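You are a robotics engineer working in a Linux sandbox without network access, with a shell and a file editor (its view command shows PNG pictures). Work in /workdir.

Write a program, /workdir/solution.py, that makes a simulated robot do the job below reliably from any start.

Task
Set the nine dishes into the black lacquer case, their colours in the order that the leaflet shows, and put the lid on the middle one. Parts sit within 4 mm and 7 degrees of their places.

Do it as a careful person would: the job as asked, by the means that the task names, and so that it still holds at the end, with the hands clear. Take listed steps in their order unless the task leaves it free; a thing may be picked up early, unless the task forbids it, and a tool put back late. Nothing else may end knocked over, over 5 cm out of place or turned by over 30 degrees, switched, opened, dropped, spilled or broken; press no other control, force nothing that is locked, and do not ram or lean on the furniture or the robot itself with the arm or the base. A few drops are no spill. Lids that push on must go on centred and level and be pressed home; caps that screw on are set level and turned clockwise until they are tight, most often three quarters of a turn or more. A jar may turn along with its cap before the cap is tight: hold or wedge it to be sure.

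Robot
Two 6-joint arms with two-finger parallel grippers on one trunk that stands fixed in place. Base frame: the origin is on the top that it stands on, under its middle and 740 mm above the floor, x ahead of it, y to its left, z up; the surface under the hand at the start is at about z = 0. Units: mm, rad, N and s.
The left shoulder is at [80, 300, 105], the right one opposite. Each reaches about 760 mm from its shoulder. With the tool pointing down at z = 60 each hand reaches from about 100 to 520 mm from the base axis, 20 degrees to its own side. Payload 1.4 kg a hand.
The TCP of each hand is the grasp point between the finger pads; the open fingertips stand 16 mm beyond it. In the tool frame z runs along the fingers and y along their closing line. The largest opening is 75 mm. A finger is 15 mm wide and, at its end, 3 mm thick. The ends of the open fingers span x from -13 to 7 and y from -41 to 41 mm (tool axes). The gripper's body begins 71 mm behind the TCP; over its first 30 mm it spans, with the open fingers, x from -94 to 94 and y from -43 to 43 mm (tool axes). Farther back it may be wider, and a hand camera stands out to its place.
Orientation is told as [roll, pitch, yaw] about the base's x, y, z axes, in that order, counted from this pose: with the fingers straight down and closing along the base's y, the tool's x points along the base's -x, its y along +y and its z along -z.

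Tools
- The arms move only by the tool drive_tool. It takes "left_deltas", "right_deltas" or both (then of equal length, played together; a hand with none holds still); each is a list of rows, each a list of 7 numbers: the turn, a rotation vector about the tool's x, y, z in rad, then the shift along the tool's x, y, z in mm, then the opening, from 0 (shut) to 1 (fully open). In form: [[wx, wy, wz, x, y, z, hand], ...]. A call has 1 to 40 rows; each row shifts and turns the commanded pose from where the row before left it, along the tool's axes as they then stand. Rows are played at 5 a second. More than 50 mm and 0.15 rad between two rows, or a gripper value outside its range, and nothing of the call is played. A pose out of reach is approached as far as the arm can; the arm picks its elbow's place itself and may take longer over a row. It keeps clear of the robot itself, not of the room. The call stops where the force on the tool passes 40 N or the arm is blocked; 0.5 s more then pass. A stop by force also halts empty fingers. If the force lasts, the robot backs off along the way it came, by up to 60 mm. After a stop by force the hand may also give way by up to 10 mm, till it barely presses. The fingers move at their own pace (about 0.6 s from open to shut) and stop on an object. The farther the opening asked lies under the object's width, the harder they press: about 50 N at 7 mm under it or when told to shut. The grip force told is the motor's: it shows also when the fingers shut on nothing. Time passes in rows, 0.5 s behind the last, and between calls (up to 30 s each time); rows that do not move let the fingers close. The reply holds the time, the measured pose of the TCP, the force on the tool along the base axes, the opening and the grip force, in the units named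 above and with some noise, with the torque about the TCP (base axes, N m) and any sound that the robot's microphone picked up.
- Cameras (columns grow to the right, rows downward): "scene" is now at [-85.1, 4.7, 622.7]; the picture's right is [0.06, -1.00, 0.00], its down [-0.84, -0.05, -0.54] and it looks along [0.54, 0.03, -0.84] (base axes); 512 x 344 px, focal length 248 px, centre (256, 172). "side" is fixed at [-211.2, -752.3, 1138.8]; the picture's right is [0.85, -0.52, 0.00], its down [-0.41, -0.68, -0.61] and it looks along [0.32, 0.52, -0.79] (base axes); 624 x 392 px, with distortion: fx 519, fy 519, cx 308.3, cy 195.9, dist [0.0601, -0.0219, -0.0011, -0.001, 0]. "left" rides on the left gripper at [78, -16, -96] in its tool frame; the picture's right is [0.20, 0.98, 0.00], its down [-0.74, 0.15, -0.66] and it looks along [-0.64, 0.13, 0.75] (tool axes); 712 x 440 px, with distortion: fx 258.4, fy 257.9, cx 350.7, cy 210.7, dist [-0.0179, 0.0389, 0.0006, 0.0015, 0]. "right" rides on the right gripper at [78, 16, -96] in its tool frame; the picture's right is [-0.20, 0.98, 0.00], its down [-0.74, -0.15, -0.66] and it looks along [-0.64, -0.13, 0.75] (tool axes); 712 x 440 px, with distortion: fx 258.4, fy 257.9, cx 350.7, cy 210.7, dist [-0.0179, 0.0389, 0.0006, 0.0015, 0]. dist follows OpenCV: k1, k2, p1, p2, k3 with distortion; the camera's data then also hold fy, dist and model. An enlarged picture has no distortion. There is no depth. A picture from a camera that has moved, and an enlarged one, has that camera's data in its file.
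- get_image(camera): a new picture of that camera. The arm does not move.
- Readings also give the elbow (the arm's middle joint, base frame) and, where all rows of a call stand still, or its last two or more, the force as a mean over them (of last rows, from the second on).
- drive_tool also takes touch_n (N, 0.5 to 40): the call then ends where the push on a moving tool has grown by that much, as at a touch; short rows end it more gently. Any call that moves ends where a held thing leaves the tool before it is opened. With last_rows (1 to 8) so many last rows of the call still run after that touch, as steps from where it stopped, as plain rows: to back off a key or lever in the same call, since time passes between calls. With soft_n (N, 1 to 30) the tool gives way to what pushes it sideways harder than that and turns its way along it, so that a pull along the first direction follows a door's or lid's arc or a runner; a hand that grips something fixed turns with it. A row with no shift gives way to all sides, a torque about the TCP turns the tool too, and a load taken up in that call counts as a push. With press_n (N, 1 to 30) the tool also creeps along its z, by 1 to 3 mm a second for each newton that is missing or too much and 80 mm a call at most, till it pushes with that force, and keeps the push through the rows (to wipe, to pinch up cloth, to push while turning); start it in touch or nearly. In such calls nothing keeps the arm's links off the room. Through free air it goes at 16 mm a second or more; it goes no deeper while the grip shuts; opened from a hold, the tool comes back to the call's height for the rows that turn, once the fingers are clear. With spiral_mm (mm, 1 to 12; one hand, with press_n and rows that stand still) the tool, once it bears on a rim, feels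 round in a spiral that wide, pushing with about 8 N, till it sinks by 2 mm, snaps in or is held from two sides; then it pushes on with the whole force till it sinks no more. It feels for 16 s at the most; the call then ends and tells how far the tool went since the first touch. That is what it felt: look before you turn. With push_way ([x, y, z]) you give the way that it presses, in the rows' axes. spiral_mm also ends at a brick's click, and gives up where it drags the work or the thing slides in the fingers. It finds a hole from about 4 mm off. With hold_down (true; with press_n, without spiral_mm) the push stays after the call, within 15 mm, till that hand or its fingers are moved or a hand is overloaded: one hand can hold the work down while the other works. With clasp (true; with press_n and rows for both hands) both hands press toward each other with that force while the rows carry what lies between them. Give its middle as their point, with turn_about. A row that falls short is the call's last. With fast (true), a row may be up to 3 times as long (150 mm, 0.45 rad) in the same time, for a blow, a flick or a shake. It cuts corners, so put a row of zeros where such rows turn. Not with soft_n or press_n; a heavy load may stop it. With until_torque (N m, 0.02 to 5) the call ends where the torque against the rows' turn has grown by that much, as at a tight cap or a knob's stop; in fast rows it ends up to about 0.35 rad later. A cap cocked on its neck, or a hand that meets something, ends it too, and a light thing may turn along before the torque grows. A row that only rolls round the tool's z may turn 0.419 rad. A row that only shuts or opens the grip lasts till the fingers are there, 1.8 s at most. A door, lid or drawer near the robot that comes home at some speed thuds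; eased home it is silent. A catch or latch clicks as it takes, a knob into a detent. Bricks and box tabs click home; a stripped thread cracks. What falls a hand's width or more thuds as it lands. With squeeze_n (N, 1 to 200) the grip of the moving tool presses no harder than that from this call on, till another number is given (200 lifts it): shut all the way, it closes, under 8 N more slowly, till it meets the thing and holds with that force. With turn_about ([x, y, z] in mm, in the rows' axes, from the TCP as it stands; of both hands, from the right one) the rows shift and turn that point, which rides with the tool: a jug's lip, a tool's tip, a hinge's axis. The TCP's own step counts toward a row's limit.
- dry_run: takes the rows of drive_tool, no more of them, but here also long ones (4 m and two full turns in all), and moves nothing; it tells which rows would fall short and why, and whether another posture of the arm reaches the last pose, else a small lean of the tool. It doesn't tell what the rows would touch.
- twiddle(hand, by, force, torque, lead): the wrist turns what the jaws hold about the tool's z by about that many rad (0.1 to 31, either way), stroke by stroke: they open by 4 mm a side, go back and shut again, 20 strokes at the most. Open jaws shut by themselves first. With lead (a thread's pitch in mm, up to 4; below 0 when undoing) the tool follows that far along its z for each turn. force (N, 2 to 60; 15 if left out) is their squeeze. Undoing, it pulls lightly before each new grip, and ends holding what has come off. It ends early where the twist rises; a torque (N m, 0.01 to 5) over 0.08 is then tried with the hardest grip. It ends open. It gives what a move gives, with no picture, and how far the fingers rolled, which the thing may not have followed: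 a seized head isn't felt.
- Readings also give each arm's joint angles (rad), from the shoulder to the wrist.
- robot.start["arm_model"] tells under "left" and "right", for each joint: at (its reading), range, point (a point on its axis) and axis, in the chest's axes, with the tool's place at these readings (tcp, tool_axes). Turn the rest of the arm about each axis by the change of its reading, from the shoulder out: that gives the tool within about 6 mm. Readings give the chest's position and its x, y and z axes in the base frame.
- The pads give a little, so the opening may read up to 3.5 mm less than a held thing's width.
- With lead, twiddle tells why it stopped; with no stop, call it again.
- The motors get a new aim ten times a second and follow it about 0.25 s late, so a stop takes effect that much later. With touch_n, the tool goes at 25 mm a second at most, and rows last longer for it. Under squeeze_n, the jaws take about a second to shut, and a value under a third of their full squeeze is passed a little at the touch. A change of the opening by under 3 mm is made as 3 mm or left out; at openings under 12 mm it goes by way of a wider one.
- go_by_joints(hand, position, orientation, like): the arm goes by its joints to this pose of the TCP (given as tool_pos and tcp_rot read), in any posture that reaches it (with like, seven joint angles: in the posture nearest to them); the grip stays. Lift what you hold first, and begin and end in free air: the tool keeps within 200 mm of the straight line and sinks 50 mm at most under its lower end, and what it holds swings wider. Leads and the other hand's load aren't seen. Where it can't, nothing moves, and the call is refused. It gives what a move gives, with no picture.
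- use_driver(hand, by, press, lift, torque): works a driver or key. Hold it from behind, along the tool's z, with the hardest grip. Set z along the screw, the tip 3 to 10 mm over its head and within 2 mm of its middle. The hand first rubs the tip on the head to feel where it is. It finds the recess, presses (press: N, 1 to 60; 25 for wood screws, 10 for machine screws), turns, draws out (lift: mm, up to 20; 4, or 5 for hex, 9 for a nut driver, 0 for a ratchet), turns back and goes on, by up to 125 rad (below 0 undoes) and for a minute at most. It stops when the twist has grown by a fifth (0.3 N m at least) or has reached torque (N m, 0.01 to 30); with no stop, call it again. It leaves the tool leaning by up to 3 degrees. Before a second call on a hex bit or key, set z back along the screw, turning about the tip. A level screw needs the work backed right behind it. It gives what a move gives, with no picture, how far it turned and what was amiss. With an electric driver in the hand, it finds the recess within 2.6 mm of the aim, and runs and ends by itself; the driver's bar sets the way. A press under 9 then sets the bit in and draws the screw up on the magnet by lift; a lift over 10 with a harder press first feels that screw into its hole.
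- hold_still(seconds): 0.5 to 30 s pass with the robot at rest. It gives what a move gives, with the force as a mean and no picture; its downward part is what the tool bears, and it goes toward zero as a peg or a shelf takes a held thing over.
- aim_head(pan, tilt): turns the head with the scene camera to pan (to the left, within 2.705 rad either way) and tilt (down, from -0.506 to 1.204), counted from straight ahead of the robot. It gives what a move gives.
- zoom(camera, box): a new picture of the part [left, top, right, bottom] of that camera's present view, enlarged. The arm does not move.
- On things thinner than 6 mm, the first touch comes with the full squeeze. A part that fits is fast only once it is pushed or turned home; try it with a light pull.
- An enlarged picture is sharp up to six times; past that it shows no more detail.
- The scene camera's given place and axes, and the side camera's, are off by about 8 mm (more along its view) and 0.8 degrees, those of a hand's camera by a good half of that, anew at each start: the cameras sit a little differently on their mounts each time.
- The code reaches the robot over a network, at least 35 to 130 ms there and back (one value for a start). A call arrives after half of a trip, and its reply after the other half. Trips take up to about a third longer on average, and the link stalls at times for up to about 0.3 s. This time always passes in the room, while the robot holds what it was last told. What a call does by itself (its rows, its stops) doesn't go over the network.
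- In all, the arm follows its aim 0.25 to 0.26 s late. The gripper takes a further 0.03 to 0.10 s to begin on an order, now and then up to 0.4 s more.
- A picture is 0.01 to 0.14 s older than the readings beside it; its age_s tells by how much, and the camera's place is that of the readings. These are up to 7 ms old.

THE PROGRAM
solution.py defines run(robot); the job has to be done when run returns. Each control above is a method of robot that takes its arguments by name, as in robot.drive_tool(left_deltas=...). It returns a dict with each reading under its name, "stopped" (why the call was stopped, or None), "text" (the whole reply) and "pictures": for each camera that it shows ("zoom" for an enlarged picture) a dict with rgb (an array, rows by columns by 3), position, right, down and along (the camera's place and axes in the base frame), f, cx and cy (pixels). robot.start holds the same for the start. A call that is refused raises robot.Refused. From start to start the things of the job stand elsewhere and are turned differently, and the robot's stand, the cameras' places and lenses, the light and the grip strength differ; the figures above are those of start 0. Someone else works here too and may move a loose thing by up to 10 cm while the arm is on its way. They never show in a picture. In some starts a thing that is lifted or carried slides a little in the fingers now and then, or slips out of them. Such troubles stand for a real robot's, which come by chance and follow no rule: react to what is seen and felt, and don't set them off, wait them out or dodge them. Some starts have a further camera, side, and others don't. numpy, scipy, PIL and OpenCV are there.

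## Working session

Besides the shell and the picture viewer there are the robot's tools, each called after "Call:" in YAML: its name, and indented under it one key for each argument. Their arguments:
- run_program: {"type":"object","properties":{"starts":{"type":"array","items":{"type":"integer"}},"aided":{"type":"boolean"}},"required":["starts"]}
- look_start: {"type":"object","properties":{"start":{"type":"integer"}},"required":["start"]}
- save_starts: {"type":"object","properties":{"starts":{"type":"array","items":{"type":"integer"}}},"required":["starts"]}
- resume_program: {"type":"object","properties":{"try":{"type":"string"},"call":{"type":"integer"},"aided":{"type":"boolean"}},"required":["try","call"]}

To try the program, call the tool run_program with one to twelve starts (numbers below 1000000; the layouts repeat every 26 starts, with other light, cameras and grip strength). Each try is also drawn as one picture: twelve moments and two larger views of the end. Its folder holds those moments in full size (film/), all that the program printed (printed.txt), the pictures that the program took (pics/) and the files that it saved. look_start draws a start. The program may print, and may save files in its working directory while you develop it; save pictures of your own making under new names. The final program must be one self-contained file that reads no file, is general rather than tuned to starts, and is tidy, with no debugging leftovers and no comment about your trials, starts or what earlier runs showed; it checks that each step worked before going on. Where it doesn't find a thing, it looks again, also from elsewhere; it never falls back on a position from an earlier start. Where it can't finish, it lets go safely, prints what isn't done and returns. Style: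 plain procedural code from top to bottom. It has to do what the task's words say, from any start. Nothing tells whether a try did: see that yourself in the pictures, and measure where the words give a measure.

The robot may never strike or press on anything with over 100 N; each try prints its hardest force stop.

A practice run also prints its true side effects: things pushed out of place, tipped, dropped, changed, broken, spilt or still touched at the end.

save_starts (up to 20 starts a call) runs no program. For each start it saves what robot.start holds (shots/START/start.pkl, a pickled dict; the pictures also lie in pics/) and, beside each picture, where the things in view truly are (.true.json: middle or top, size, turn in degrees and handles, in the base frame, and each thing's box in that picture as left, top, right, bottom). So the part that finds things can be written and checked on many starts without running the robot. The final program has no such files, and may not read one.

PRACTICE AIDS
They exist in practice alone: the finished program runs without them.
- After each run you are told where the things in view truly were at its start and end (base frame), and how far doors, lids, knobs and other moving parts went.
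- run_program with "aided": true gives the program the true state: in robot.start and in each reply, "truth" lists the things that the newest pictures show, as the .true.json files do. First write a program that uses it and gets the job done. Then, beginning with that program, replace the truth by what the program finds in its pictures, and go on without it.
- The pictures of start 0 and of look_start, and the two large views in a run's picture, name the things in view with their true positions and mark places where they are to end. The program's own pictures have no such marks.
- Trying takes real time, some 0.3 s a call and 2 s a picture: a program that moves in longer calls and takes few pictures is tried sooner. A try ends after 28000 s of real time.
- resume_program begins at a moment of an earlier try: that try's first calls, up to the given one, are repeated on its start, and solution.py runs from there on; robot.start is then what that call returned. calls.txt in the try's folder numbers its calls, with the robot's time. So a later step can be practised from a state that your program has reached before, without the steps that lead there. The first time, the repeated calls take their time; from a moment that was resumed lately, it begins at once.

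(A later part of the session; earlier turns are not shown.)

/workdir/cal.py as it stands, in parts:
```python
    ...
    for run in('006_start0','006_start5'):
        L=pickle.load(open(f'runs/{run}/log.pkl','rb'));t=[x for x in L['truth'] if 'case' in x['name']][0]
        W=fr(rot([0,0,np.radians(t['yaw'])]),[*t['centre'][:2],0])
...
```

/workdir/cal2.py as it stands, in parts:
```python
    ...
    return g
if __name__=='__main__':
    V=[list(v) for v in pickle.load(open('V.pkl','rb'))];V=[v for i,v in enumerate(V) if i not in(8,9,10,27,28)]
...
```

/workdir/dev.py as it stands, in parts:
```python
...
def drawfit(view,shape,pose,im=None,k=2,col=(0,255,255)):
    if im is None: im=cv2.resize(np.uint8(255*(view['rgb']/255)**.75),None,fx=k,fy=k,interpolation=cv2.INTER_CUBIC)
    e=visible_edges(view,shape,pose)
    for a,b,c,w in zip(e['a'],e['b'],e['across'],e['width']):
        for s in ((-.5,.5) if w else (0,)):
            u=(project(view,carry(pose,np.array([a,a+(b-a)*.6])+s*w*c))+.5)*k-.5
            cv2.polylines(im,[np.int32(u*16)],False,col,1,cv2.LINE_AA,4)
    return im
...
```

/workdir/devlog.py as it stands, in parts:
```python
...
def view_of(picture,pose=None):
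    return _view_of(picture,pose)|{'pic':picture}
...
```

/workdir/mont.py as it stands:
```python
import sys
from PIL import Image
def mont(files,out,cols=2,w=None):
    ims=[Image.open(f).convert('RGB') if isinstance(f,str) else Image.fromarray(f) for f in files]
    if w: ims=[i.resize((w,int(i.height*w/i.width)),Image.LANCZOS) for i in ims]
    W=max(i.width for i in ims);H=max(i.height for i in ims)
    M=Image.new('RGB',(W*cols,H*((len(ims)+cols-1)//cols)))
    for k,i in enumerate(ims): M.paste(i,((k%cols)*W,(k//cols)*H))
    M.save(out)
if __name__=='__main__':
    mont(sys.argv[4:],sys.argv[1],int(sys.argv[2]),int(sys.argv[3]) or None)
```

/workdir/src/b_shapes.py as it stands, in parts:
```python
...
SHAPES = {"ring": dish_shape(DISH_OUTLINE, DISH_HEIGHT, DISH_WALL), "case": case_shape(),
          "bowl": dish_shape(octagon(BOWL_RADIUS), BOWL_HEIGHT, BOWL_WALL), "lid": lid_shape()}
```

Call:
run_program:
  starts: [0,9,3,12]
  aided: true

```text
start 0: the program ran to its end; ended at 682 s after 376 calls; force stops 0; side effects: none; picture: runs/010_start0/film.png
truly, at the start (base frame, mm): lacquer case middle [315.0, -4.0, 9.0], turned -89.0 degrees; carrot dish middle [227.0, -177.0, 26.0], turned -175.0 degrees; cucumber dish middle [269.0, 200.0, 26.0], turned 56.0 degrees; egg yolk dish middle [232.0, 486.0, 23.0], turned -45.0 degrees; beef dish middle [281.0, -310.0, 26.0], turned 86.0 degrees; egg white dish middle [380.0, -317.0, 26.0], turned 177.0 degrees; pepper dish middle [271.0, 310.0, 26.0], turned 99.0 degrees; mushroom dish middle [240.0, -456.0, 26.0], turned 180.0 degrees; radish dish middle [381.0, 398.0, 26.0], turned -142.0 degrees; wheat wrap dish middle [381.0, 227.0, 32.0], turned -76.0 degrees; inlaid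 lid middle [386.0, -219.0, 24.0], turned -102.0 degrees; dish board middle [328.0, -310.0, 4.0], turned -90.0 degrees; dish board middle [318.0, 313.0, 4.0], turned -86.0 degrees; nine dishes leaflet middle [619.0, 37.0, 133.0], turned -86.0 degrees
truly, at the end (base frame, mm): lacquer case middle [315.0, -4.0, 9.0], turned -89.0 degrees; carrot dish middle [241.0, -8.0, 24.0], turned -89.0 degrees; cucumber dish middle [264.0, -59.0, 24.0], turned -44.0 degrees; egg yolk dish middle [314.0, -79.0, 24.0], turned 1.0 degrees; beef dish middle [367.0, -56.0, 24.0], turned 46.0 degrees; egg white dish middle [389.0, -4.0, 24.0], turned 92.0 degrees; pepper dish middle [365.0, 48.0, 24.0], turned 137.0 degrees; mushroom dish middle [311.0, 71.0, 26.0], turned -179.0 degrees; radish dish middle [261.0, 43.0, 26.0], turned -132.0 degrees; wheat wrap dish middle [312.0, -6.0, 30.0], turned -133.0 degrees; inlaid lid middle [311.0, -6.0, 63.0], turned -89.0 degrees; dish board middle [318.0, 313.0, 4.0], turned -86.0 degrees; dish board middle [328.0, -310.0, 4.0], turned -90.0 degrees
p off [ 1.1 -1.5 -0.5] [-2.4  3.9 -1.8]
stage radish 46 [-0.5 -0.9 -0.9] [ 0.1  0.1 -0.1] 1.1 T [ 3.6 -2.9 48. ] tilt 4 yaw 2
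stage radish 27 [-0.2 -0.4 -0.4] [-0.2  0.1  0.1] 0.5 T [ 3.6 -1.5 29. ] tilt 4 yaw 2
stage radish 19 [ 0.3 -2.1 -1.4] [-0.4  0.1 -0.3] 2.3 T [ 4.4  2.  20. ] tilt 4 yaw 2
stage radish 19 [-0.3 -0.  -2.3] [ 0.   0.1 -0.2] 0.4 T [ 3.7  4.1 20. ] tilt 4 yaw 2
stage radish 6 [-0.1 -0.9 -0.9] [-0.3 -0.4 -0.2] 1.1 T [4.4 2.  8. ] tilt 4 yaw 3
stage radish 0 [-0.8  2.5  0.8] [ 1.1 -0.3 -0.3] 2.9 T [3.7 4.1 3. ] tilt 3 yaw 2
left radish 0 [ 2.3  3.  -0.2] [ 1.5 -2.6  1.4] 5.0 T [4.4 3.4 2. ] tilt 3 yaw 3
wheat wrap dish left 3 0.27 
 opening 2.3 grip off [-0.2 -1.  -0.4] [-1.6 -0.1  0.6]
stage wheat  45 [ 0.5  3.8 -4.4] [ 0.6 -0.3 -0.1] 3.9 T [ 0.9 -6.  41. ] tilt 1 yaw 1
stage wheat  45 [ 0.   3.6 -2.8] [ 0.4 -0.5 -0.2] 3.7 T [ 1.9 -6.  43. ] tilt 1 yaw 1
stage wheat  45 [-0.9 -1.6  2.3] [-0.5  0.4  0. ] 1.8 T [ 2. -0. 47.] tilt 1 yaw 1
stage wheat  45 [1.6 0.1 2. ] [ 0.1  0.1 -0.1] 1.6 T [-0. -2. 47.] tilt 1 yaw 1
stage wheat  45 [ 0.8 -0.5 -0.5] [ 0.2 -0.   0.3] 1.2 T [ 1. -2. 44.] tilt 1 yaw 1
stage wheat  24 [ 0.6  0.9 -2.1] [ 0.3 -0.5  0.1] 1.2 T [ 0.9 -3.  22. ] tilt 1 yaw 1
stage wheat  6 [ 0.5  1.2 -2.1] [-0.  -0.2  0.1] 1.4 T [ 0.9 -3.   4. ] tilt 1 yaw 1
stage wheat  0 [-1.1  1.  -0.5] [-0.   0.1 -0.2] 1.7 T [ 2.9 -3.1  0. ] tilt 1 yaw 1
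left wheat  0 [-0.4  2.5  0.3] [ 0.4  0.2 -0.4] 2.8 T [ 2.9 -3.1  0. ] tilt 0 yaw 1
inlaid lid right 2 0.27 
 opening 16.4 grip off [0.9 0.3 1.8] [ 0.3  0.1 -0.1]
stage inlaid 13 [-0.4  2.  -1.5] [-1.1 -0.1 -0. ] 2.1 T [ 1.9 -5.   9. ] tilt 2 yaw 0
stage inlaid 13 [-1.2 -1.5  0.6] [0.5 0.1 0.3] 2.1 T [ 4.9 -3.1 11. ] tilt 2 yaw 1
stage inlaid 13 [ 2.5 -1.8  0.4] [ 0.1 -0.1 -0.2] 3.2 T [ 3.  -1.1 11. ] tilt 2 yaw 0
stage inlaid 13 [-0.  -0.5 -1.8] [-0.5  0.3 -0.1] 0.5 T [ 4.  -2.1  9. ] tilt 2 yaw 0
stage inlaid 0 [0.8 1.6 1.5] [-0.  -0.7 -0. ] 1.7 T [ 1.9 -4.   0. ] tilt 3 yaw 0
left inlaid 0 [ 0.7  1.3 -0.1] [-0.3  1.3 -0.1] 1.6 T [ 1.9 -4.  -2. ] tilt 0 yaw 0
carrot dish T [2.7 0.1 0. ] tilt 0 yaw 0
cucumber dish T [ 1.5 -0.8  0. ] tilt 0 yaw 0
egg yolk dish T [-2.3 -0.8  0. ] tilt 0 yaw 0
beef dish T [-1.3  0.7  0. ] tilt 0 yaw -0
egg white dish T [-1.3  0.2  0. ] tilt 0 yaw 1
pepper dish T [0.2 2.1 0. ] tilt 0 yaw 1
mushroom dish T [ 2.7 -0.9  2. ] tilt 3 yaw 0
radish dish T [3.7 2.7 2. ] tilt 3 yaw 2
wheat wrap dish T [ 1.9 -3.   0. ] tilt 0 yaw 1
inlaid lid T [ 1.9 -4.  -2. ] tilt 0 yaw 0

start 9: the program ran to its end; ended at 371 s after 192 calls; force stops 0; side effects: none; picture: runs/010_start9/film.png
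truly, at the start (base frame, mm): lacquer case middle [377.0, 21.0, 9.0], turned -89.0 degrees; carrot dish middle [229.0, -201.0, 26.0], turned 1.0 degrees; cucumber dish middle [291.0, 204.0, 26.0], turned -81.0 degrees; egg yolk dish middle [292.0, 476.0, 26.0], turned -14.0 degrees; beef dish middle [268.0, -295.0, 26.0], turned 86.0 degrees; egg white dish middle [375.0, -363.0, 26.0], turned -23.0 degrees; pepper dish middle [290.0, 314.0, 26.0], turned 96.0 degrees; mushroom dish middle [208.0, -405.0, 26.0], turned 96.0 degrees; radish dish middle [426.0, 458.0, 26.0], turned 81.0 degrees; wheat wrap dish middle [391.0, 199.0, 32.0], turned -170.0 degrees; inlaid lid middle [373.0, -205.0, 24.0], turned -102.0 degrees; dish board middle [337.0, 315.0, 4.0], turned -89.0 degrees; dish board middle [315.0, -295.0, 4.0], turned -90.0 degrees; nine dishes leaflet middle [619.0, 58.0, 133.0], turned -90.0 degrees
truly, at the end (base frame, mm): lacquer case middle [378.0, 21.0, 9.0], turned -89.0 degrees; carrot dish middle [303.0, 19.0, 24.0], turned -89.0 degrees; cucumber dish middle [326.0, -32.0, 24.0], turned -44.0 degrees; egg yolk dish middle [376.0, -54.0, 24.0], turned 1.0 degrees; beef dish middle [426.0, -34.0, 26.0], turned 45.0 degrees; egg white dish middle [378.0, -364.0, 26.0], turned -23.0 degrees; pepper dish middle [374.0, 324.0, 26.0], turned 94.0 degrees; mushroom dish middle [208.0, -405.0, 26.0], turned 97.0 degrees; radish dish middle [426.0, 458.0, 26.0], turned 81.0 degrees; wheat wrap dish middle [391.0, 199.0, 32.0], turned -170.0 degrees; inlaid lid middle [373.0, -205.0, 24.0], turned -102.0 degrees; dish board middle [315.0, -295.0, 4.0], turned -90.0 degrees; dish board middle [337.0, 315.0, 4.0], turned -89.0 degrees
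t carrot 0 [ 0.4 -0.1 -0.4] [ 0.4  0.3 -0. ] 0.4 T [0.7 0.2 0. ] tilt 0 yaw 0
cucumber dish left 4 0.24 
 opening 56.5 grip off [ 1.2 -0.1  0.5] [ 0.5  0.5 -0.5]
stage cucumb 46 [-2.   1.1 -0.7] [-0.1  0.5 -0.3] 2.5 T [ 0.1 -2.2 45. ] tilt 2 yaw 0
stage cucumb 27 [-1.2 -0.4 -1.8] [-0.2  0.3  0. ] 1.3 T [ 0.8 -2.9 25. ] tilt 1 yaw 0
stage cucumb 19 [-1.3 -0.9 -3. ] [0.2 0.6 0. ] 1.6 T [-0.6  1.4 16. ] tilt 1 yaw 0
stage cucumb 6 [-0.6  0.  -1.3] [ 0.   0.2 -0.3] 0.8 T [-0.6  1.4  5. ] tilt 1 yaw 0
stage cucumb 0 [ 2.   0.8 -0.2] [ 0.2 -0.5  0.6] 2.6 T [0.8 1.3 0. ] tilt 0 yaw 1
left cucumb 0 [ 1.3  0.9 -0.4] [ 0.8 -0.9  1.4] 2.7 T [0.8 1.3 0. ] tilt 0 yaw 1
egg yolk dish left 6 0.21 
 opening 56.5 grip off [-0.4 -0.4  1.5] [-0.5 -0.3  0.4]
stage egg yo 46 [-0.8 -0.9  1. ] [ 0.3 -0.2  0.1] 1.3 T [ 2.6 -4.9 47. ] tilt 1 yaw 0
stage egg yo 27 [-0.9  0.9 -5.8] [0.4 0.5 0.3] 1.5 T [ 2.7 -1.9 21. ] tilt 1 yaw 0
stage egg yo 19 [ 0.2 -0.  -3.8] [ 0.4  0.3 -0. ] 0.3 T [ 1.7  2.2 16. ] tilt 1 yaw 0
stage egg yo 6 [-0.1  0.6 -1.7] [-0.1  0.3  0.2] 0.7 T [0.7 2.2 5. ] tilt 1 yaw 0
stage egg yo 0 [ 0.2 -0.6 -0.2] [-0.  -0.5 -0.2] 0.7 T [-0.3 -0.8  0. ] tilt 1 yaw 0
left egg yo 0 [-0.6 -0.4 -0.3] [ 0.2 -0.4 -0.1] 0.8 T [-0.3  0.2  0. ] tilt 0 yaw 0
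beef dish right 4 0.23 
 opening 56.2 grip off [ 2.7  1.3 -1.6] [ 0.2  3.5 -0.6]
stage beef d 46 [-0.6  1.9  0.3] [ 0.1  0.3 -0.1] 2.1 T [-4.1 -0.7 50. ] tilt 3 yaw 1
stage beef d 27 [-0.9 -0.6 -2.5] [-0.1  0.5  0.1] 1.1 T [-4.2 -2.1 28. ] tilt 3 yaw 1
stage beef d 19 [-1.2 -3.1 -3.7] [-0.8  1.   0.9] 3.8 T [-5.5  0.7 18. ] tilt 4 yaw -0
stage beef d 19 [ 0.9 -0.4 -5.6] [0.  0.9 0.5] 1.4 T [-4.8  4.3 16. ] tilt 3 yaw -0
stage beef d 6 [ 1.8  0.8 -1.3] [-0.2 -0.   0.3] 2.2 T [-5.5  5.   7. ] tilt 2 yaw -1
stage beef d 0 [ 0.1 -0.3 -0.8] [ 0.2 -1.  -0.8] 0.9 T [-6.2  1.5  2. ] tilt 2 yaw -1
left beef d 0 [-1.6 -0.6  0.4] [ 0.5 -0.1  0.4] 1.9 T [-6.2  1.5  2. ] tilt 3 yaw -1
egg white dish right 6 0.1 
STOPPED right [ 373. -364.  104.]
TAKE FAILED 4.0
carrot dish T [ 0.7 -0.8  0. ] tilt 0 yaw 0
cucumber dish T [-0.6 -0.   0. ] tilt 0 yaw 0
egg yolk dish T [-3.3 -0.8  0. ] tilt 0 yaw 0
beef dish T [-6.2  1.5  2. ] tilt 3 yaw -1
egg white dish T [-384.9   80.9    2. ] tilt 0 yaw 21
pepper dish T [ 213.4 -141.     2. ] tilt 0 yaw 3
mushroom dish T [177.4 497.2   2. ] tilt 0 yaw 6
radish dish T [-347.7 -194.8    2. ] tilt 0 yaw -10
wheat wrap dish T [-177.7   16.1    2. ] tilt 0 yaw 9
inlaid lid T [225.9  -8.9 -41. ] tilt 0 yaw -13

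start 3: the program ran to its end; ended at 708 s after 316 calls; force stops 0; side effects: none; picture: runs/010_start3/film.png
truly, at the start (base frame, mm): lacquer case middle [269.0, 8.0, 9.0], turned -90.0 degrees; carrot dish middle [218.0, -185.0, 26.0], turned -96.0 degrees; cucumber dish middle [220.0, 202.0, 26.0], turned -85.0 degrees; egg yolk dish middle [191.0, 487.0, 24.0], turned 166.0 degrees; beef dish middle [218.0, -295.0, 26.0], turned 86.0 degrees; egg white dish middle [337.0, -333.0, 26.0], turned 107.0 degrees; pepper dish middle [225.0, 312.0, 26.0], turned 92.0 degrees; mushroom dish middle [197.0, -442.0, 26.0], turned 83.0 degrees; radish dish middle [379.0, 385.0, 26.0], turned -48.0 degrees; wheat wrap dish middle [338.0, 200.0, 32.0], turned -171.0 degrees; inlaid lid middle [323.0, -205.0, 24.0], turned -102.0 degrees; dish board middle [272.0, 310.0, 4.0], turned -93.0 degrees; dish board middle [265.0, -295.0, 4.0], turned -90.0 degrees; nine dishes leaflet middle [524.0, 35.0, 133.0], turned -95.0 degrees
truly, at the end (base frame, mm): lacquer case middle [269.0, 8.0, 9.0], turned -90.0 degrees; carrot dish middle [218.0, -185.0, 26.0], turned -96.0 degrees; cucumber dish middle [220.0, 202.0, 26.0], turned -85.0 degrees; egg yolk dish middle [191.0, 487.0, 24.0], turned 166.0 degrees; beef dish middle [218.0, -295.0, 26.0], turned 86.0 degrees; egg white dish middle [337.0, -333.0, 26.0], turned 107.0 degrees; pepper dish middle [225.0, 312.0, 26.0], turned 92.0 degrees; mushroom dish middle [197.0, -442.0, 26.0], turned 83.0 degrees; radish dish middle [379.0, 385.0, 26.0], turned -48.0 degrees; wheat wrap dish middle [338.0, 200.0, 32.0], turned -171.0 degrees; inlaid lid middle [323.0, -205.0, 24.0], turned -102.0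 degrees; dish board middle [272.0, 310.0, 4.0], turned -93.0 degrees; dish board middle [265.0, -295.0, 4.0], turned -90.0 degrees
carrot dish right 3 0.27 
TAKE FAILED 75.1
carrot dish right 3 0.27 
TAKE FAILED 75.1
carrot dish right 3 0.27 
TAKE FAILED 75.1
carrot dish right 3 0.27 
TAKE FAILED 75.1
carrot dish right 3 0.27 
TAKE FAILED 75.1
carrot dish right 3 0.27 
TAKE FAILED 75.1
carrot dish right 3 0.27 
TAKE FAILED 75.1
carrot dish right 3 0.27 
TAKE FAILED 75.1
carrot dish right 3 0.27 
TAKE FAILED 75.1
carrot dish right 3 0.27 
TAKE FAILED 75.1
carrot dish right 3 0.27 
TAKE FAILED 75.1
carrot dish right 3 0.27 
TAKE FAILED 75.1
carrot dish right 3 0.27 
TAKE FAILED 75.1
carrot dish right 3 0.27 
TAKE FAILED 75.1
carrot dish right 3 0.27 
TAKE FAILED 75.1
carrot dish right 3 0.27 
TAKE FAILED 75.1
carrot dish right 3 0.27 
TAKE FAILED 75.1
carrot dish right 3 0.27 
TAKE FAILED 75.1
carrot dish right 3 0.27 
TAKE FAILED 75.1
carrot dish right 3 0.27 
TAKE FAILED 75.1
carrot dish right 3 0.27 
TAKE FAILED 75.1
carrot dish right 3 0.27 
TAKE FAILED 75.1
carrot dish right 3 0.27 
TAKE FAILED 75.1
carrot dish right 3 0.27 
TAKE FAILED 75.1
carrot dish T [193.   23.2   2. ] tilt 0 yaw -6
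cucumber dish T [-171.8  176.7    2. ] tilt 0 yaw 5
egg yolk dish T [-78.  553.2   0. ] tilt 11 yaw -14
beef dish T [-250.3 -104.     2. ] tilt 0 yaw -4
egg white dish T [-341.     6.2    2. ] tilt 0 yaw 17
pepper dish T [ 246.1 -109.6    2. ] tilt 0 yaw 2
mushroom dish T [ 72.  524.2   2. ] tilt 0 yaw -7
radish dish T [-344.4 -114.6    2. ] tilt 0 yaw -3
wheat wrap dish T [-192.   69.    2.] tilt 0 yaw 9
inlaid lid T [213.  54. -41.] tilt 0 yaw -12

start 12: the program ran to its end; ended at 623 s after 359 calls; force stops 0; side effects: nine pancakes is still touched; picture: runs/010_start12/film.png
truly, at the start (base frame, mm): lacquer case middle [333.0, 42.0, 9.0], turned -92.0 degrees; carrot dish middle [223.0, -171.0, 26.0], turned 104.0 degrees; cucumber dish middle [277.0, 236.0, 26.0], turned -80.0 degrees; egg yolk dish middle [206.0, 449.0, 25.0], turned -28.0 degrees; beef dish middle [276.0, -310.0, 26.0], turned 85.0 degrees; egg white dish middle [373.0, -343.0, 26.0], turned -38.0 degrees; pepper dish middle [273.0, 346.0, 26.0], turned 97.0 degrees; mushroom dish middle [220.0, -439.0, 26.0], turned 84.0 degrees; radish dish middle [315.0, 470.0, 26.0], turned 100.0 degrees; wheat wrap dish middle [378.0, 301.0, 32.0], turned -68.0 degrees; inlaid lid middle [382.0, -222.0, 24.0], turned -103.0 degrees; dish board middle [323.0, -311.0, 4.0], turned -91.0 degrees; dish board middle [320.0, 348.0, 4.0], turned -88.0 degrees; nine dishes leaflet middle [600.0, 58.0, 133.0], turned -90.0 degrees
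truly, at the end (base frame, mm): lacquer case middle [333.0, 42.0, 9.0], turned -92.0 degrees; carrot dish middle [259.0, 42.0, 24.0], turned -93.0 degrees; cucumber dish middle [280.0, -8.0, 24.0], turned -48.0 degrees; egg yolk dish middle [327.0, -32.0, 26.0], turned -2.0 degrees; beef dish middle [381.0, -15.0, 26.0], turned 43.0 degrees; egg white dish middle [407.0, 38.0, 24.0], turned 87.0 degrees; pepper dish middle [388.0, 93.0, 24.0], turned 133.0 degrees; mushroom dish middle [338.0, 117.0, 24.0], turned 178.0 degrees; radish dish middle [285.0, 93.0, 24.0], turned -137.0 degrees; wheat wrap dish middle [333.0, 45.0, 74.0], turned -92.0 degrees; inlaid lid middle [382.0, -222.0, 24.0], turned -103.0 degrees; nine dishes leaflet middle [600.0, 58.0, 133.0], turned -90.0 degrees; dish board middle [320.0, 348.0, 4.0], turned -88.0 degrees; dish board middle [323.0, -311.0, 4.0], turned -91.0 degrees
adish 6 [-0.7 -1.  -0. ] [-0.3 -0.3  0.2] 1.4 T [-1.7  0.6  7. ] tilt 0 yaw 0
stage radish 0 [-2.3  1.   0.6] [ 0.9  0.5 -0.1] 2.6 T [-1.7  0.6  1. ] tilt 1 yaw 1
left radish 0 [-2.8  1.   0.5] [0.3 0.3 0.1] 3.0 T [-1.7  0.6  0. ] tilt 0 yaw 0
wheat wrap dish left 2 0.27 
 opening 2.3 grip off [1.2 0.4 0.3] [ 2.1  0.2 -0.6]
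stage wheat  45 [-1.9  2.7 -3.8] [1.2 0.5 0. ] 3.3 T [-4.9 -4.2 42. ] tilt 1 yaw 0
stage wheat  45 [-2.5  2.8 -4.3] [ 0.6  0.5 -0.3] 4.0 T [-4.9 -4.2 42. ] tilt 1 yaw 0
stage wheat  45 [ 1.7  0.8 -0.2] [-0.  -0.6 -0. ] 1.9 T [-3.  -0.1 46. ] tilt 1 yaw 0
stage wheat  45 [-0.6  1.4  0.5] [0.  0.1 0.1] 1.5 T [-3.9 -2.1 46. ] tilt 1 yaw 0
stage wheat  24 [ 6.2 -6.4  8.7] [-2.3 -2.7  0.7] 9.4 T [ 3.9  4.1 35. ] tilt 3 yaw 0
stage wheat  45 [-1.8  1.1 -2.7] [ 0.4 -0.4  0.1] 2.2 T [-2.9 -2.1 44. ] tilt 1 yaw 0
stage wheat  45 [ 0.3  0.  -0.9] [ 0.1 -0.1 -0.1] 0.4 T [-2.  -0.1 46. ] tilt 1 yaw -1
stage wheat  24 [ 7.  -5.8  8. ] [-1.4 -1.   0.1] 9.1 T [ 3.8  5.1 34. ] tilt 1 yaw 0
stage wheat  45 [ 0.9  0.4 -0.9] [-0.1 -0.1  0.4] 1.3 T [-3.  -0.1 46. ] tilt 1 yaw 0
stage wheat  24 [-2.4  2.8  8.3] [0.6 0.3 0.6] 4.1 T [-4.9 -3.2 35. ] tilt 2 yaw 0
stage wheat  45 [-1.3  0.9 -6.7] [ 0.5  0.9 -0.4] 1.9 T [-2.9 -2.1 40. ] tilt 2 yaw -1
stage wheat  45 [ 0.5  0.9 -1.9] [ 0.3  0.2 -0.1] 1.1 T [-3.  -0.1 45. ] tilt 2 yaw -1
stage wheat  24 [-3.1  3.1  8.8] [ 0.3 -0.2  0.3] 4.6 T [-4.9 -4.2 35. ] tilt 1 yaw -1
stage wheat  45 [-0.  1. -2.] [ 0.1 -0.3 -0.2] 1.1 T [-3.  -1.1 45. ] tilt 1 yaw -1
stage wheat  24 [-3.7  1.8  8.9] [ 0.  -0.   0.2] 4.3 T [-3.9 -4.1 35. ] tilt 1 yaw -1
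stage wheat  45 [-0.4 -0.6 -3.5] [ 0.1  0.3 -0.2] 0.9 T [-1. -1. 44.] tilt 2 yaw -1
stage wheat  24 [-2.7  1.4  8.9] [-0.1 -0.3  0. ] 3.1 T [-3.9 -4.1 36. ] tilt 1 yaw -1
stage wheat  45 [-0.4 -1.1 -0.9] [-0.3  0.2 -0.5] 1.6 T [-1. -1. 46.] tilt 1 yaw -1
stage wheat  24 [ 6.2 -6.7  9.5] [-2.2 -1.8 -0.1] 9.3 T [ 3.8  5.1 35. ] tilt 2 yaw -1
stage wheat  45 [-0.2  1.1 -3.3] [ 0.1  0.1 -0. ] 1.1 T [-3.  -0.1 44. ] tilt 2 yaw 0
SEAT FAILED
carrot dish T [2.6 0.2 0. ] tilt 0 yaw -1
cucumber dish T [0.4 1.3 0. ] tilt 0 yaw -1
egg yolk dish T [-3.4  0.   2. ] tilt 3 yaw 0
beef dish T [-3.8 -0.2  2. ] tilt 3 yaw 0
egg white dish T [-1.4  0.1  0. ] tilt 0 yaw -1
pepper dish T [-0.2 -0.8  0. ] tilt 0 yaw -0
mushroom dish T [-2.4 -0.9  0. ] tilt 0 yaw 0
radish dish T [0.3 4.2 0. ] tilt 0 yaw 0
wheat wrap dish T [-3.  -0.1 44. ] tilt 2 yaw 0
inlaid lid T [262.1  58.2 -41. ] tilt 0 yaw -11
```

```bash
cd /workdir; cut -c1-130 runs/010_start0/printed.txt | grep -v "^stage.* \(27\|19\) " | head -60; echo; grep -v "^stage.* \(27\|19\) " runs/010_start12/printed.txt | head -56; python3 show.py 010_start3 | head -5; tail -8 runs/010_start9/calls.txt | cut -c1-400
```

```text
carrot dish right 3 0.27 
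 opening 56.2 grip off [1.3 0.2 1.4] [1.5 0.2 0.1]
stage carrot 46 [ 1.2 -1.5 -0.3] [-0.2 -0.4  0.1] 2.0 T [ 1.6 -4.8 46. ] tilt 1 yaw 0
stage carrot 6 [ 0.2  1.  -0.2] [-0.1  0.1 -0.1] 1.0 T [0.8 3.2 7. ] tilt 1 yaw 0
stage carrot 0 [ 0.1 -0.2  0.4] [ 0.8  0.  -0.2] 0.3 T [0.7 0.2 1. ] tilt 2 yaw 0
left carrot 0 [ 0.6  0.  -0.2] [ 0.4  0.2 -0.6] 1.0 T [0.7 0.2 0. ] tilt 0 yaw 0
cucumber dish left 2 0.26 
 opening 56.4 grip off [ 0.1 -0.3  2.6] [-0.9  1.4  0.1]
stage cucumb 46 [-1.2 -0.3 -3. ] [ 0.3  0.6 -0.2] 1.4 T [ 0.8 -4.3 42. ] tilt 2 yaw 0
stage cucumb 6 [-0.8 -0.1 -2.1] [-0.   0.2 -0.1] 0.8 T [-1.3  0.7  3. ] tilt 2 yaw 0
stage cucumb 0 [ 3.  -0.3  1.1] [ 0.  -0.8  0.3] 3.2 T [ 2.2 -0.1  1. ] tilt 1 yaw 0
left cucumb 0 [ 2.1 -0.1 -0.2] [ 0.5 -0.7  0.4] 2.3 T [ 2.2 -0.1  0. ] tilt 0 yaw 0
egg yolk dish left 4 0.21 
 opening 56.4 grip off [ 1.5 -0.2  0.3] [-0.4  2.1  0.6]
stage egg yo 46 [-3.2 -0.5 -2.5] [ 0.5  0.2 -0.5] 3.6 T [-2.4 -5.8 44. ] tilt 3 yaw 0
stage egg yo 46 [-1.1 -0.6 -4.9] [0.1 0.1 0.1] 1.3 T [ 0.6 -5.8 41. ] tilt 3 yaw 0
stage egg yo 6 [ 2.7 -0.2  2.9] [-0.4 -0.3 -0.1] 2.8 T [1.7 0.2 9. ] tilt 2 yaw 0
stage egg yo 6 [ 1.   0.5 -0.3] [-0.1 -0.1  0.2] 1.3 T [-0.3  1.2  6. ] tilt 3 yaw 0
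stage egg yo 0 [-0.4 -0.1  1.4] [ 0.2 -0.2 -0. ] 0.4 T [-2.3 -0.8  2. ] tilt 3 yaw 0
left egg yo 0 [-2.6  0.1  0.2] [ 0.2 -0.4  0. ] 2.6 T [-2.3 -0.8  0. ] tilt 0 yaw 0
beef dish right 2 0.27 
 opening 56.4 grip off [-0.7  0.1  0.6] [ 0.4  0.1 -0.1]
stage beef d 46 [0.2 1.2 1.3] [-0.2  0.2 -0.2] 1.3 T [ 1.5 -2.2 47. ] tilt 1 yaw -0
stage beef d 6 [1.2 0.7 1.2] [ 0.  -0.3  0. ] 1.4 T [-0.5  2.8  8. ] tilt 1 yaw -0
stage beef d 0 [ 1.2 -0.2 -0.1] [ 0.1 -0.5  0.3] 1.4 T [-1.3  0.7  1. ] tilt 1 yaw -0
left beef d 0 [ 0.1  0.2 -0.4] [0.2 0.1 0.2] 0.4 T [-1.3  0.7  0. ] tilt 0 yaw -0
egg white dish right 3 0.27 relay
set down [ 240. -199.    9.] [ 240. -200.    0.]
egg white dish left 7 0.21 
 opening 56.4 grip off [ 0.2 -0.3  0.1] [-0.4 -0.3 -0.4]
stage egg wh 46 [ 0.4 -0.6  0.5] [-0.1 -0.1  0.2] 0.9 T [ 3.6 -3.9 47. ] tilt 1 yaw 2
stage egg wh 6 [-0.9  0.4  0.3] [-0.   0.1  0. ] 1.0 T [0.7 2.2 7. ] tilt 1 yaw 2
stage egg wh 0 [-2.4 -0.   0.3] [ 0.   0.2 -0.3] 2.5 T [-1.3  0.2  0. ] tilt 0 yaw 1
left egg wh 0 [-1.9  0.5  0.2] [-0.1  0.8  0.9] 2.5 T [-1.3  0.2  0. ] tilt 0 yaw 1
pepper dish left 3 0.27 
 opening 56.4 grip off [ 1.7 -1.5 -0.6] [-1.5  1.9 -0.6]
stage pepper 46 [-0.   2.4 -5.4] [ 0.2 -0.9 -0. ] 2.4 T [ 5.8  0.5 44. ] tilt 3 yaw 1
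stage pepper 6 [ 0.4  1.5 -2.1] [ 0.4  0.5 -0. ] 1.6 T [3.7 4.1 7. ] tilt 2 yaw 1
stage pepper 0 [-2.8  0.8 -2. ] [ 0.1  1.1 -0.2] 3.1 T [0.2 2.1 1. ] tilt 2 yaw 0
left pepper 0 [-0.5  1.5 -1.5] [0.  1.2 0.6] 1.9 T [0.2 2.1 0. ] tilt 0 yaw 1
mushroom dish right 7 0.21 
 opening 56.4 grip off [ 3.9  0.1 -2.1] [-0.3  2.6  0.1]
stage mushro 46 [ 1.1 -0.9  1.7] [-0.1  0.1  0.8] 2.1 T [ 7.6 -3.9 49. ] tilt 2 yaw 1
stage mushro 6 [-2.3 -1.1  5.5] [-0.5 -0.2 -0.2] 2.7 T [ 2.7  1.1 13. ] tilt 2 yaw 0
stage mushro 6 [-2.5  0.4 -0.2] [-0.5  0.3 -0.4] 2.8 T [2.7 2.1 7. ] tilt 2 yaw 0
stage mushro 6 [-3.4  0.5  3.6] [ 0.3  0.  -0.3] 3.6 T [ 1.7  2.2 11. ] tilt 2 yaw 0
stage mushro 6 [ 0.2  0.5 -2.9] [ 0.2 -0.3 -0. ] 0.6 T [4.7 2.1 5. ] tilt 2 yaw 0
stage mushro 0 [-1.5 -0.9  1. ] [0.2 0.3 0.2] 1.9 T [2.7 0.1 3. ] tilt 2 yaw 0
left mushro 0 [-1.  -1.3  2.2] [-0.4  2.7  0.2] 1.8 T [2.7 0.1 2. ] tilt 3 yaw 0
radish dish left 1 0.3 
 opening 55.9 grip off [ 1.1 -1.5 -0.5] [-2.4  3.9 -1.8]
stage radish 46 [-0.5 -0.9 -0.9] [ 0.1  0.1 -0.1] 1.1 T [ 3.6 -2.9 48. ] tilt 4 yaw 2
stage radish 6 [-0.1 -0.9 -0.9] [-0.3 -0.4 -0.2] 1.1 T [4.4 2.  8. ] tilt 4 yaw 3
stage radish 0 [-0.8  2.5  0.8] [ 1.1 -0.3 -0.3] 2.9 T [3.7 4.1 3. ] tilt 3 yaw 2
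left radish 0 [ 2.3  3.  -0.2] [ 1.5 -2.6  1.4] 5.0 T [4.4 3.4 2. ] tilt 3 yaw 3
wheat wrap dish left 3 0.27 
 opening 2.3 grip off [-0.2 -1.  -0.4] [-1.6 -0.1  0.6]
stage wheat  45 [ 0.5  3.8 -4.4] [ 0.6 -0.3 -0.1] 3.9 T [ 0.9 -6.  41. ] tilt 1 yaw 1
stage wheat  45 [ 0.   3.6 -2.8] [ 0.4 -0.5 -0.2] 3.7 T [ 1.9 -6.  43. ] tilt 1 yaw 1
stage wheat  45 [-0.9 -1.6  2.3] [-0.5  0.4  0. ] 1.8 T [ 2. -0. 47.] tilt 1 yaw 1

carrot dish right 3 0.12 
 opening 56.2 grip off [ 3.6 -0.6 -4. ] [-1.1  2.9 -0.6]
stage carrot 46 [ 1.1 -0.2 -2.7] [ 0.1 -0.4  0.3] 1.3 T [ 5.7 -3.6 47. ] tilt 5 yaw 2
stage carrot 6 [0.5 1.  1. ] [-0.2 -0.1 -0.1] 1.2 T [ 5.5  2.3 11. ] tilt 4 yaw 1
stage carrot 0 [-2.1  0.7 -1.3] [0.9 0.3 0.1] 2.2 T [2.6 0.2 2. ] tilt 4 yaw 2
left carrot 0 [ 0.5  0.3 -1.3] [2.1 1.  0.1] 0.7 T [3.6 0.3 2. ] tilt 3 yaw 1
cucumber dish left 2 0.27 
 opening 56.2 grip off [ 3.7 -0.  -2.8] [-1.4  1.   0.1]
stage cucumb 46 [-3.1 -0.5 -1.5] [ 0.   0.2 -0.5] 3.4 T [-0.1 -5.  49. ] tilt 3 yaw 1
stage cucumb 46 [-1.  -1.3 -1.3] [-0.   0.2  0.2] 1.7 T [ 2.1 -5.7 49. ] tilt 3 yaw 1
stage cucumb 6 [-0.   0.9 -2.1] [0.  0.5 0.2] 1.0 T [-1.8  3.4  6. ] tilt 3 yaw 1
stage cucumb 0 [ 0.8 -0.1  0. ] [ 0.1 -0.1  0.2] 0.9 T [-1.7  0.6  3. ] tilt 3 yaw 1
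left cucumb 0 [-1.1  0.8  0.5] [1.1 0.5 0.5] 1.6 T [-1.7  0.6  2. ] tilt 3 yaw 1
egg yolk dish left 4 0.24 
TAKE FAILED 74.9
egg yolk dish left 2 0.17 
 opening 56.2 grip off [ 1.2 -0.2  1.5] [0.1 2.1 0.6]
stage egg yo 46 [-2.1 -0.7 -5.2] [ 1.   0.  -0.5] 2.6 T [-3.3 -3.  45. ] tilt 2 yaw -1
stage egg yo 6 [-0.4  2.  -0.2] [0.3 1.6 0.2] 2.2 T [-2.6  4.1 10. ] tilt 3 yaw -1
stage egg yo 0 [ 0.  -0.8  0. ] [ 0.1 -0.6  0.2] 1.0 T [-3.4  0.   3. ] tilt 2 yaw -1
left egg yo 0 [-1.4 -0.7 -0.2] [1.4 1.2 0.1] 1.7 T [-3.4  0.   2. ] tilt 3 yaw 0
beef dish right 4 0.23 
 opening 56.6 grip off [ 1.   1.7 -1.4] [1.  1.9 0.9]
stage beef d 46 [-4.2  2.2  0.7] [-0.8  0.5 -0.3] 4.9 T [-6.6  1.1 50. ] tilt 3 yaw -2
stage beef d 46 [-1.1  1.3  1.3] [-0.7  0.   0. ] 1.7 T [-4.5  0.5 50. ] tilt 2 yaw -1
stage beef d 6 [-0.2  1.7  0.8] [-0.2  0.1  0.6] 2.1 T [-4.6  4.7 11. ] tilt 3 yaw 0
stage beef d 0 [ 4.2 -2.3 -1.8] [ 0.7 -0.   1.2] 5.7 T [-3.1  0.5  3. ] tilt 2 yaw -1
left beef d 0 [ 1.3 -1.8 -2.3] [1.7 0.1 0.9] 3.0 T [-3.1  0.5  2. ] tilt 3 yaw -1
egg white dish right 6 0.21 
 opening 56.6 grip off [-0.9  0.9 -0.3] [ 0.2 -0.2  0. ]
stage egg wh 46 [-0.1  1.8  0.7] [ 0.2 -0.   0.3] 2.1 T [-2.4  0.1 50. ] tilt 2 yaw -2
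stage egg wh 6 [ 0.3 -1.2  0.8] [-0.5  0.1 -0.5] 1.6 T [-3.4  1.  11. ] tilt 3 yaw -2
stage egg wh 0 [ 2.1  1.2 -4.8] [ 0.7 -0.4 -0.3] 2.7 T [-1.4  1.1  1. ] tilt 3 yaw -1
left egg wh 0 [ 0.1  0.9 -2.9] [ 0.3 -2.4 -0.6] 1.3 T [-1.4  0.1  0. ] tilt 0 yaw -1
pepper dish left 3 0.26 
 opening 56.2 grip off [ 1.6 -0.4  1.3] [-0.1  0.1 -0.2]
stage pepper 46 [ 0.1  2.2 -4.2] [-0.7 -0.4  0.3] 2.4 T [ 2.5  2.1 40. ] tilt 1 yaw -0
stage pepper 6 [-1.2  0.2  0.7] [-0.4  0.6  0. ] 1.3 T [1.1 2.1 8. ] tilt 1 yaw -0
stage pepper 0 [-1.6 -0.7 -1.7] [-0.1  2.1 -0.2] 2.0 T [ 0.5 -0.1  1. ] tilt 1 yaw -0
left pepper 0 [-1.3 -0.9 -2.2] [-0.3  2.3  0.2] 1.7 T [ 0.5 -0.1  0. ] tilt 0 yaw -0
mushroom dish right 7 0.08 
 opening 56.2 grip off [-3.2 -0.8  2. ] [-0.4  0.6 -0.3]
stage mushro 46 [ 4.  -0.1 -4.7] [0.8 0.2 0.4] 4.2 T [14.7 -3.3 48. ] tilt 3 yaw 1
stage mushro 46 [ 0.9 -0.5 -0.7] [ 0.2 -0.1  0.2] 1.2 T [10.7 -3.5 52. ] tilt 3 yaw 1
stage mushro 6 [-0.3  0.7  0.8] [-0.3  0.4  0.3] 0.9 T [ 5.5  3.3 10. ] tilt 2 yaw 0
stage mushro 0 [-2.2 -1.5  1.3] [-0.8  1.3 -0.5] 3.1 T [ 3.6 -0.7  3. ] tilt 2 yaw 0
left mushro 0 [ 0.4  0.  -0.6] [0.  0.3 0.3] 0.6 T [ 3.6 -0.7  2. ] tilt 3 yaw 0
radish dish left 0 0.3 
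 opening 56.2 grip off [-1.7 -0.3  1.8] [ 0.  -0.3 -0.1]
stage radish 46 [ 2.  -1.8 -2.3] [ 0.3  0.2 -0.3] 2.9 T [ 1.4 -6.4 45. ] tilt 1 yaw -1
stage radish 6 [-0.7 -1.  -0. ] [-0.3 -0.3  0.2] 1.4 T [-1.7  0.6  7. ] tilt 0 yaw 0
stage radish 0 [-2.3  1.   0.6] [ 0.9  0.5 -0.1] 2.6 T [-1.7  0.6  1. ] tilt 1 yaw 1
left radish 0 [-2.8  1.   0.5] [0.3 0.3 0.1] 3.0 T [-1.7  0.6  0. ] tilt 0 yaw 0
wheat wrap dish left 2 0.27 
 opening 2.3 grip off [1.2 0.4 0.3] [ 2.1  0.2 -0.6]
stage wheat  45 [-1.9  2.7 -3.8] [1.2 0.5 0. ] 3.3 T [-4.9 -4.2 42. ] tilt 1 yaw 0
0 [('x', 0.93)] ('zoom', {'position': array([-92. ,   4.8, 616. ]), 'right': array([ 0.0709, -0.9975,  0.    ]), 'down': array([-0.8872, -0.0631, -0.457 ]), 'along': array([ 0.4559,  0.0324, -0.8895]), 'f': 880.1, 'cx': 230.4, 'cy': 237.6, 'age_s': 0.046, 'rgb': array([[[214, 181, 145],
        [210, 177, 141],
        [209, 178, 141],
        ...,
        [159,  98,  46],
185 363.2 s get_image
186 364.3 s drive_tool
187 364.4 s get_image
188 365.5 s drive_tool
189 365.6 s get_image
190 367.9 s drive_tool
191 370.5 s drive_tool
192 370.6 s get_image
```

```bash
cd /workdir; cat > show.py <<'E'
from dev import *
def entries(run):
    L=pickle.load(open(f'runs/{run}/log.pkl','rb'));P=[]
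    for l in L['log']:
        if not P or P[-1]['pic'] is not l['pic']: P.append(dict(pic=l['pic'],fits=[],note=l['note'],truth=l.get('truth')))
        P[-1]['fits'].append(l)
    return L,P
def draw(p,k=2,rows=None):
    im=None;last={}
    for l in p['fits']:
        key=l['shape'] if isinstance(l['shape'],str) else 'x'
        if key not in last or l['r'][1]>last[key]['r'][1]+.05: last[key]=l
    for l,c in zip(last.values(),((0,255,255),(0,255,0),(255,255,0),(255,0,255))):
        v=view_of(l['pic'],l['pose']);v['blocks']=l['blocks'];sh=SHAPES[l['shape']] if isinstance(l['shape'],str) else l['shape']
        im=drawfit(v,sh,l['r'][0],im,k,c)
    cv2.putText(im,' '.join(f"{l['r'][1]:.2f}" for l in p['fits']),(5,20),0,.7,(255,255,255),2)
    return im[:rows] if rows else im
if __name__=='__main__':
    L,P=entries(sys.argv[1])
    if len(sys.argv)<3:
        for i,p in enumerate(P):
            n=L['notes'][p['note']] if p['note']<len(L['notes']) else ('',)
            print(i,' '.join((l['shape'][0] if isinstance(l['shape'],str) else 'x')+f"{l['r'][1]:.2f}" for l in p['fits']),(n[1][:6],n[2]) if n[0] in('stage','left') else '')
    else: mont([draw(P[int(i)],2,600 if 'dist' in P[int(i)]['pic'] else None) for i in sys.argv[2:]],'m1.png',2,980)
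E
python3 show.py 010_start3 | head -5;python3 show.py 010_start12 | head -24;  python3 show.py 010_start12 | grep -i mushro; python3 show.py 010_start9 | tail -6; python3 show.py 010_start12 2 3 4 5 6 11
```

```text
0 x0.93 
1 x0.92 
2 r0.86 
3 r0.73 
4 r0.53 r0.56 
0 x0.92 ('carrot', 46)
1 x0.93 ('carrot', 46)
2 r0.87 ('carrot', 46)
3 r0.84 ('carrot', 46)
4 r0.85 ('carrot', 46)
5 r0.81 ('carrot', 46)
6 r0.81 ('carrot', 46)
7 r0.82 ('carrot', 46)
8 r0.68 r0.67 r0.73 ('carrot', 46)
9 x0.92 r0.56 r0.58 r0.58 ('carrot', 46)
10 x0.92 r0.58 r0.59 r0.58 ('carrot', 46)
11 x0.90 r0.59 r0.60 r0.60 ('carrot', 27)
12 x0.88 r0.62 r0.65 r0.63 ('carrot', 19)
13 x0.86 r0.60 r0.62 r0.62 ('carrot', 6)
14 x0.84 r0.58 r0.61 r0.61 ('carrot', 0)
15 x0.87 r0.88 ('carrot', 0)
16 r0.87 ('cucumb', 46)
17 r0.86 ('cucumb', 46)
18 r0.81 ('cucumb', 46)
19 r0.84 ('cucumb', 46)
20 r0.80 ('cucumb', 46)
21 r0.69 r0.65 r0.65 ('cucumb', 46)
22 x0.94 r0.72 r0.74 r0.74 ('cucumb', 46)
23 x0.94 r0.70 r0.70 r0.71 ('cucumb', 46)
83 r0.88 ('mushro', 46)
84 r0.76 ('mushro', 46)
85 r0.62 ('mushro', 46)
86 r0.61 ('mushro', 46)
87 r0.61 ('mushro', 46)
88 r0.55 r0.59 r0.63 ('mushro', 46)
89 x0.86 r0.65 r0.65 r0.65 ('mushro', 46)
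90 x0.82 r0.64 r0.62 r0.64 ('mushro', 46)
91 x0.83 r0.63 r0.61 r0.62 ('mushro', 46)
92 x0.84 r0.64 r0.65 r0.69 ('mushro', 27)
93 x0.82 r0.65 r0.63 r0.64 ('mushro', 27)
94 x0.81 r0.63 r0.63 r0.64 ('mushro', 19)
95 x0.82 r0.66 r0.66 r0.67 ('mushro', 19)
96 x0.76 r0.64 r0.64 r0.70 ('mushro', 6)
97 x0.76 r0.56 r0.67 r0.68 ('mushro', 0)
98 x0.82 r0.91 ('mushro', 0)
58 r0.91 
59 r0.84 
60 r0.84 
61 r0.64 
62 r0.68 
63 r0.67 
```

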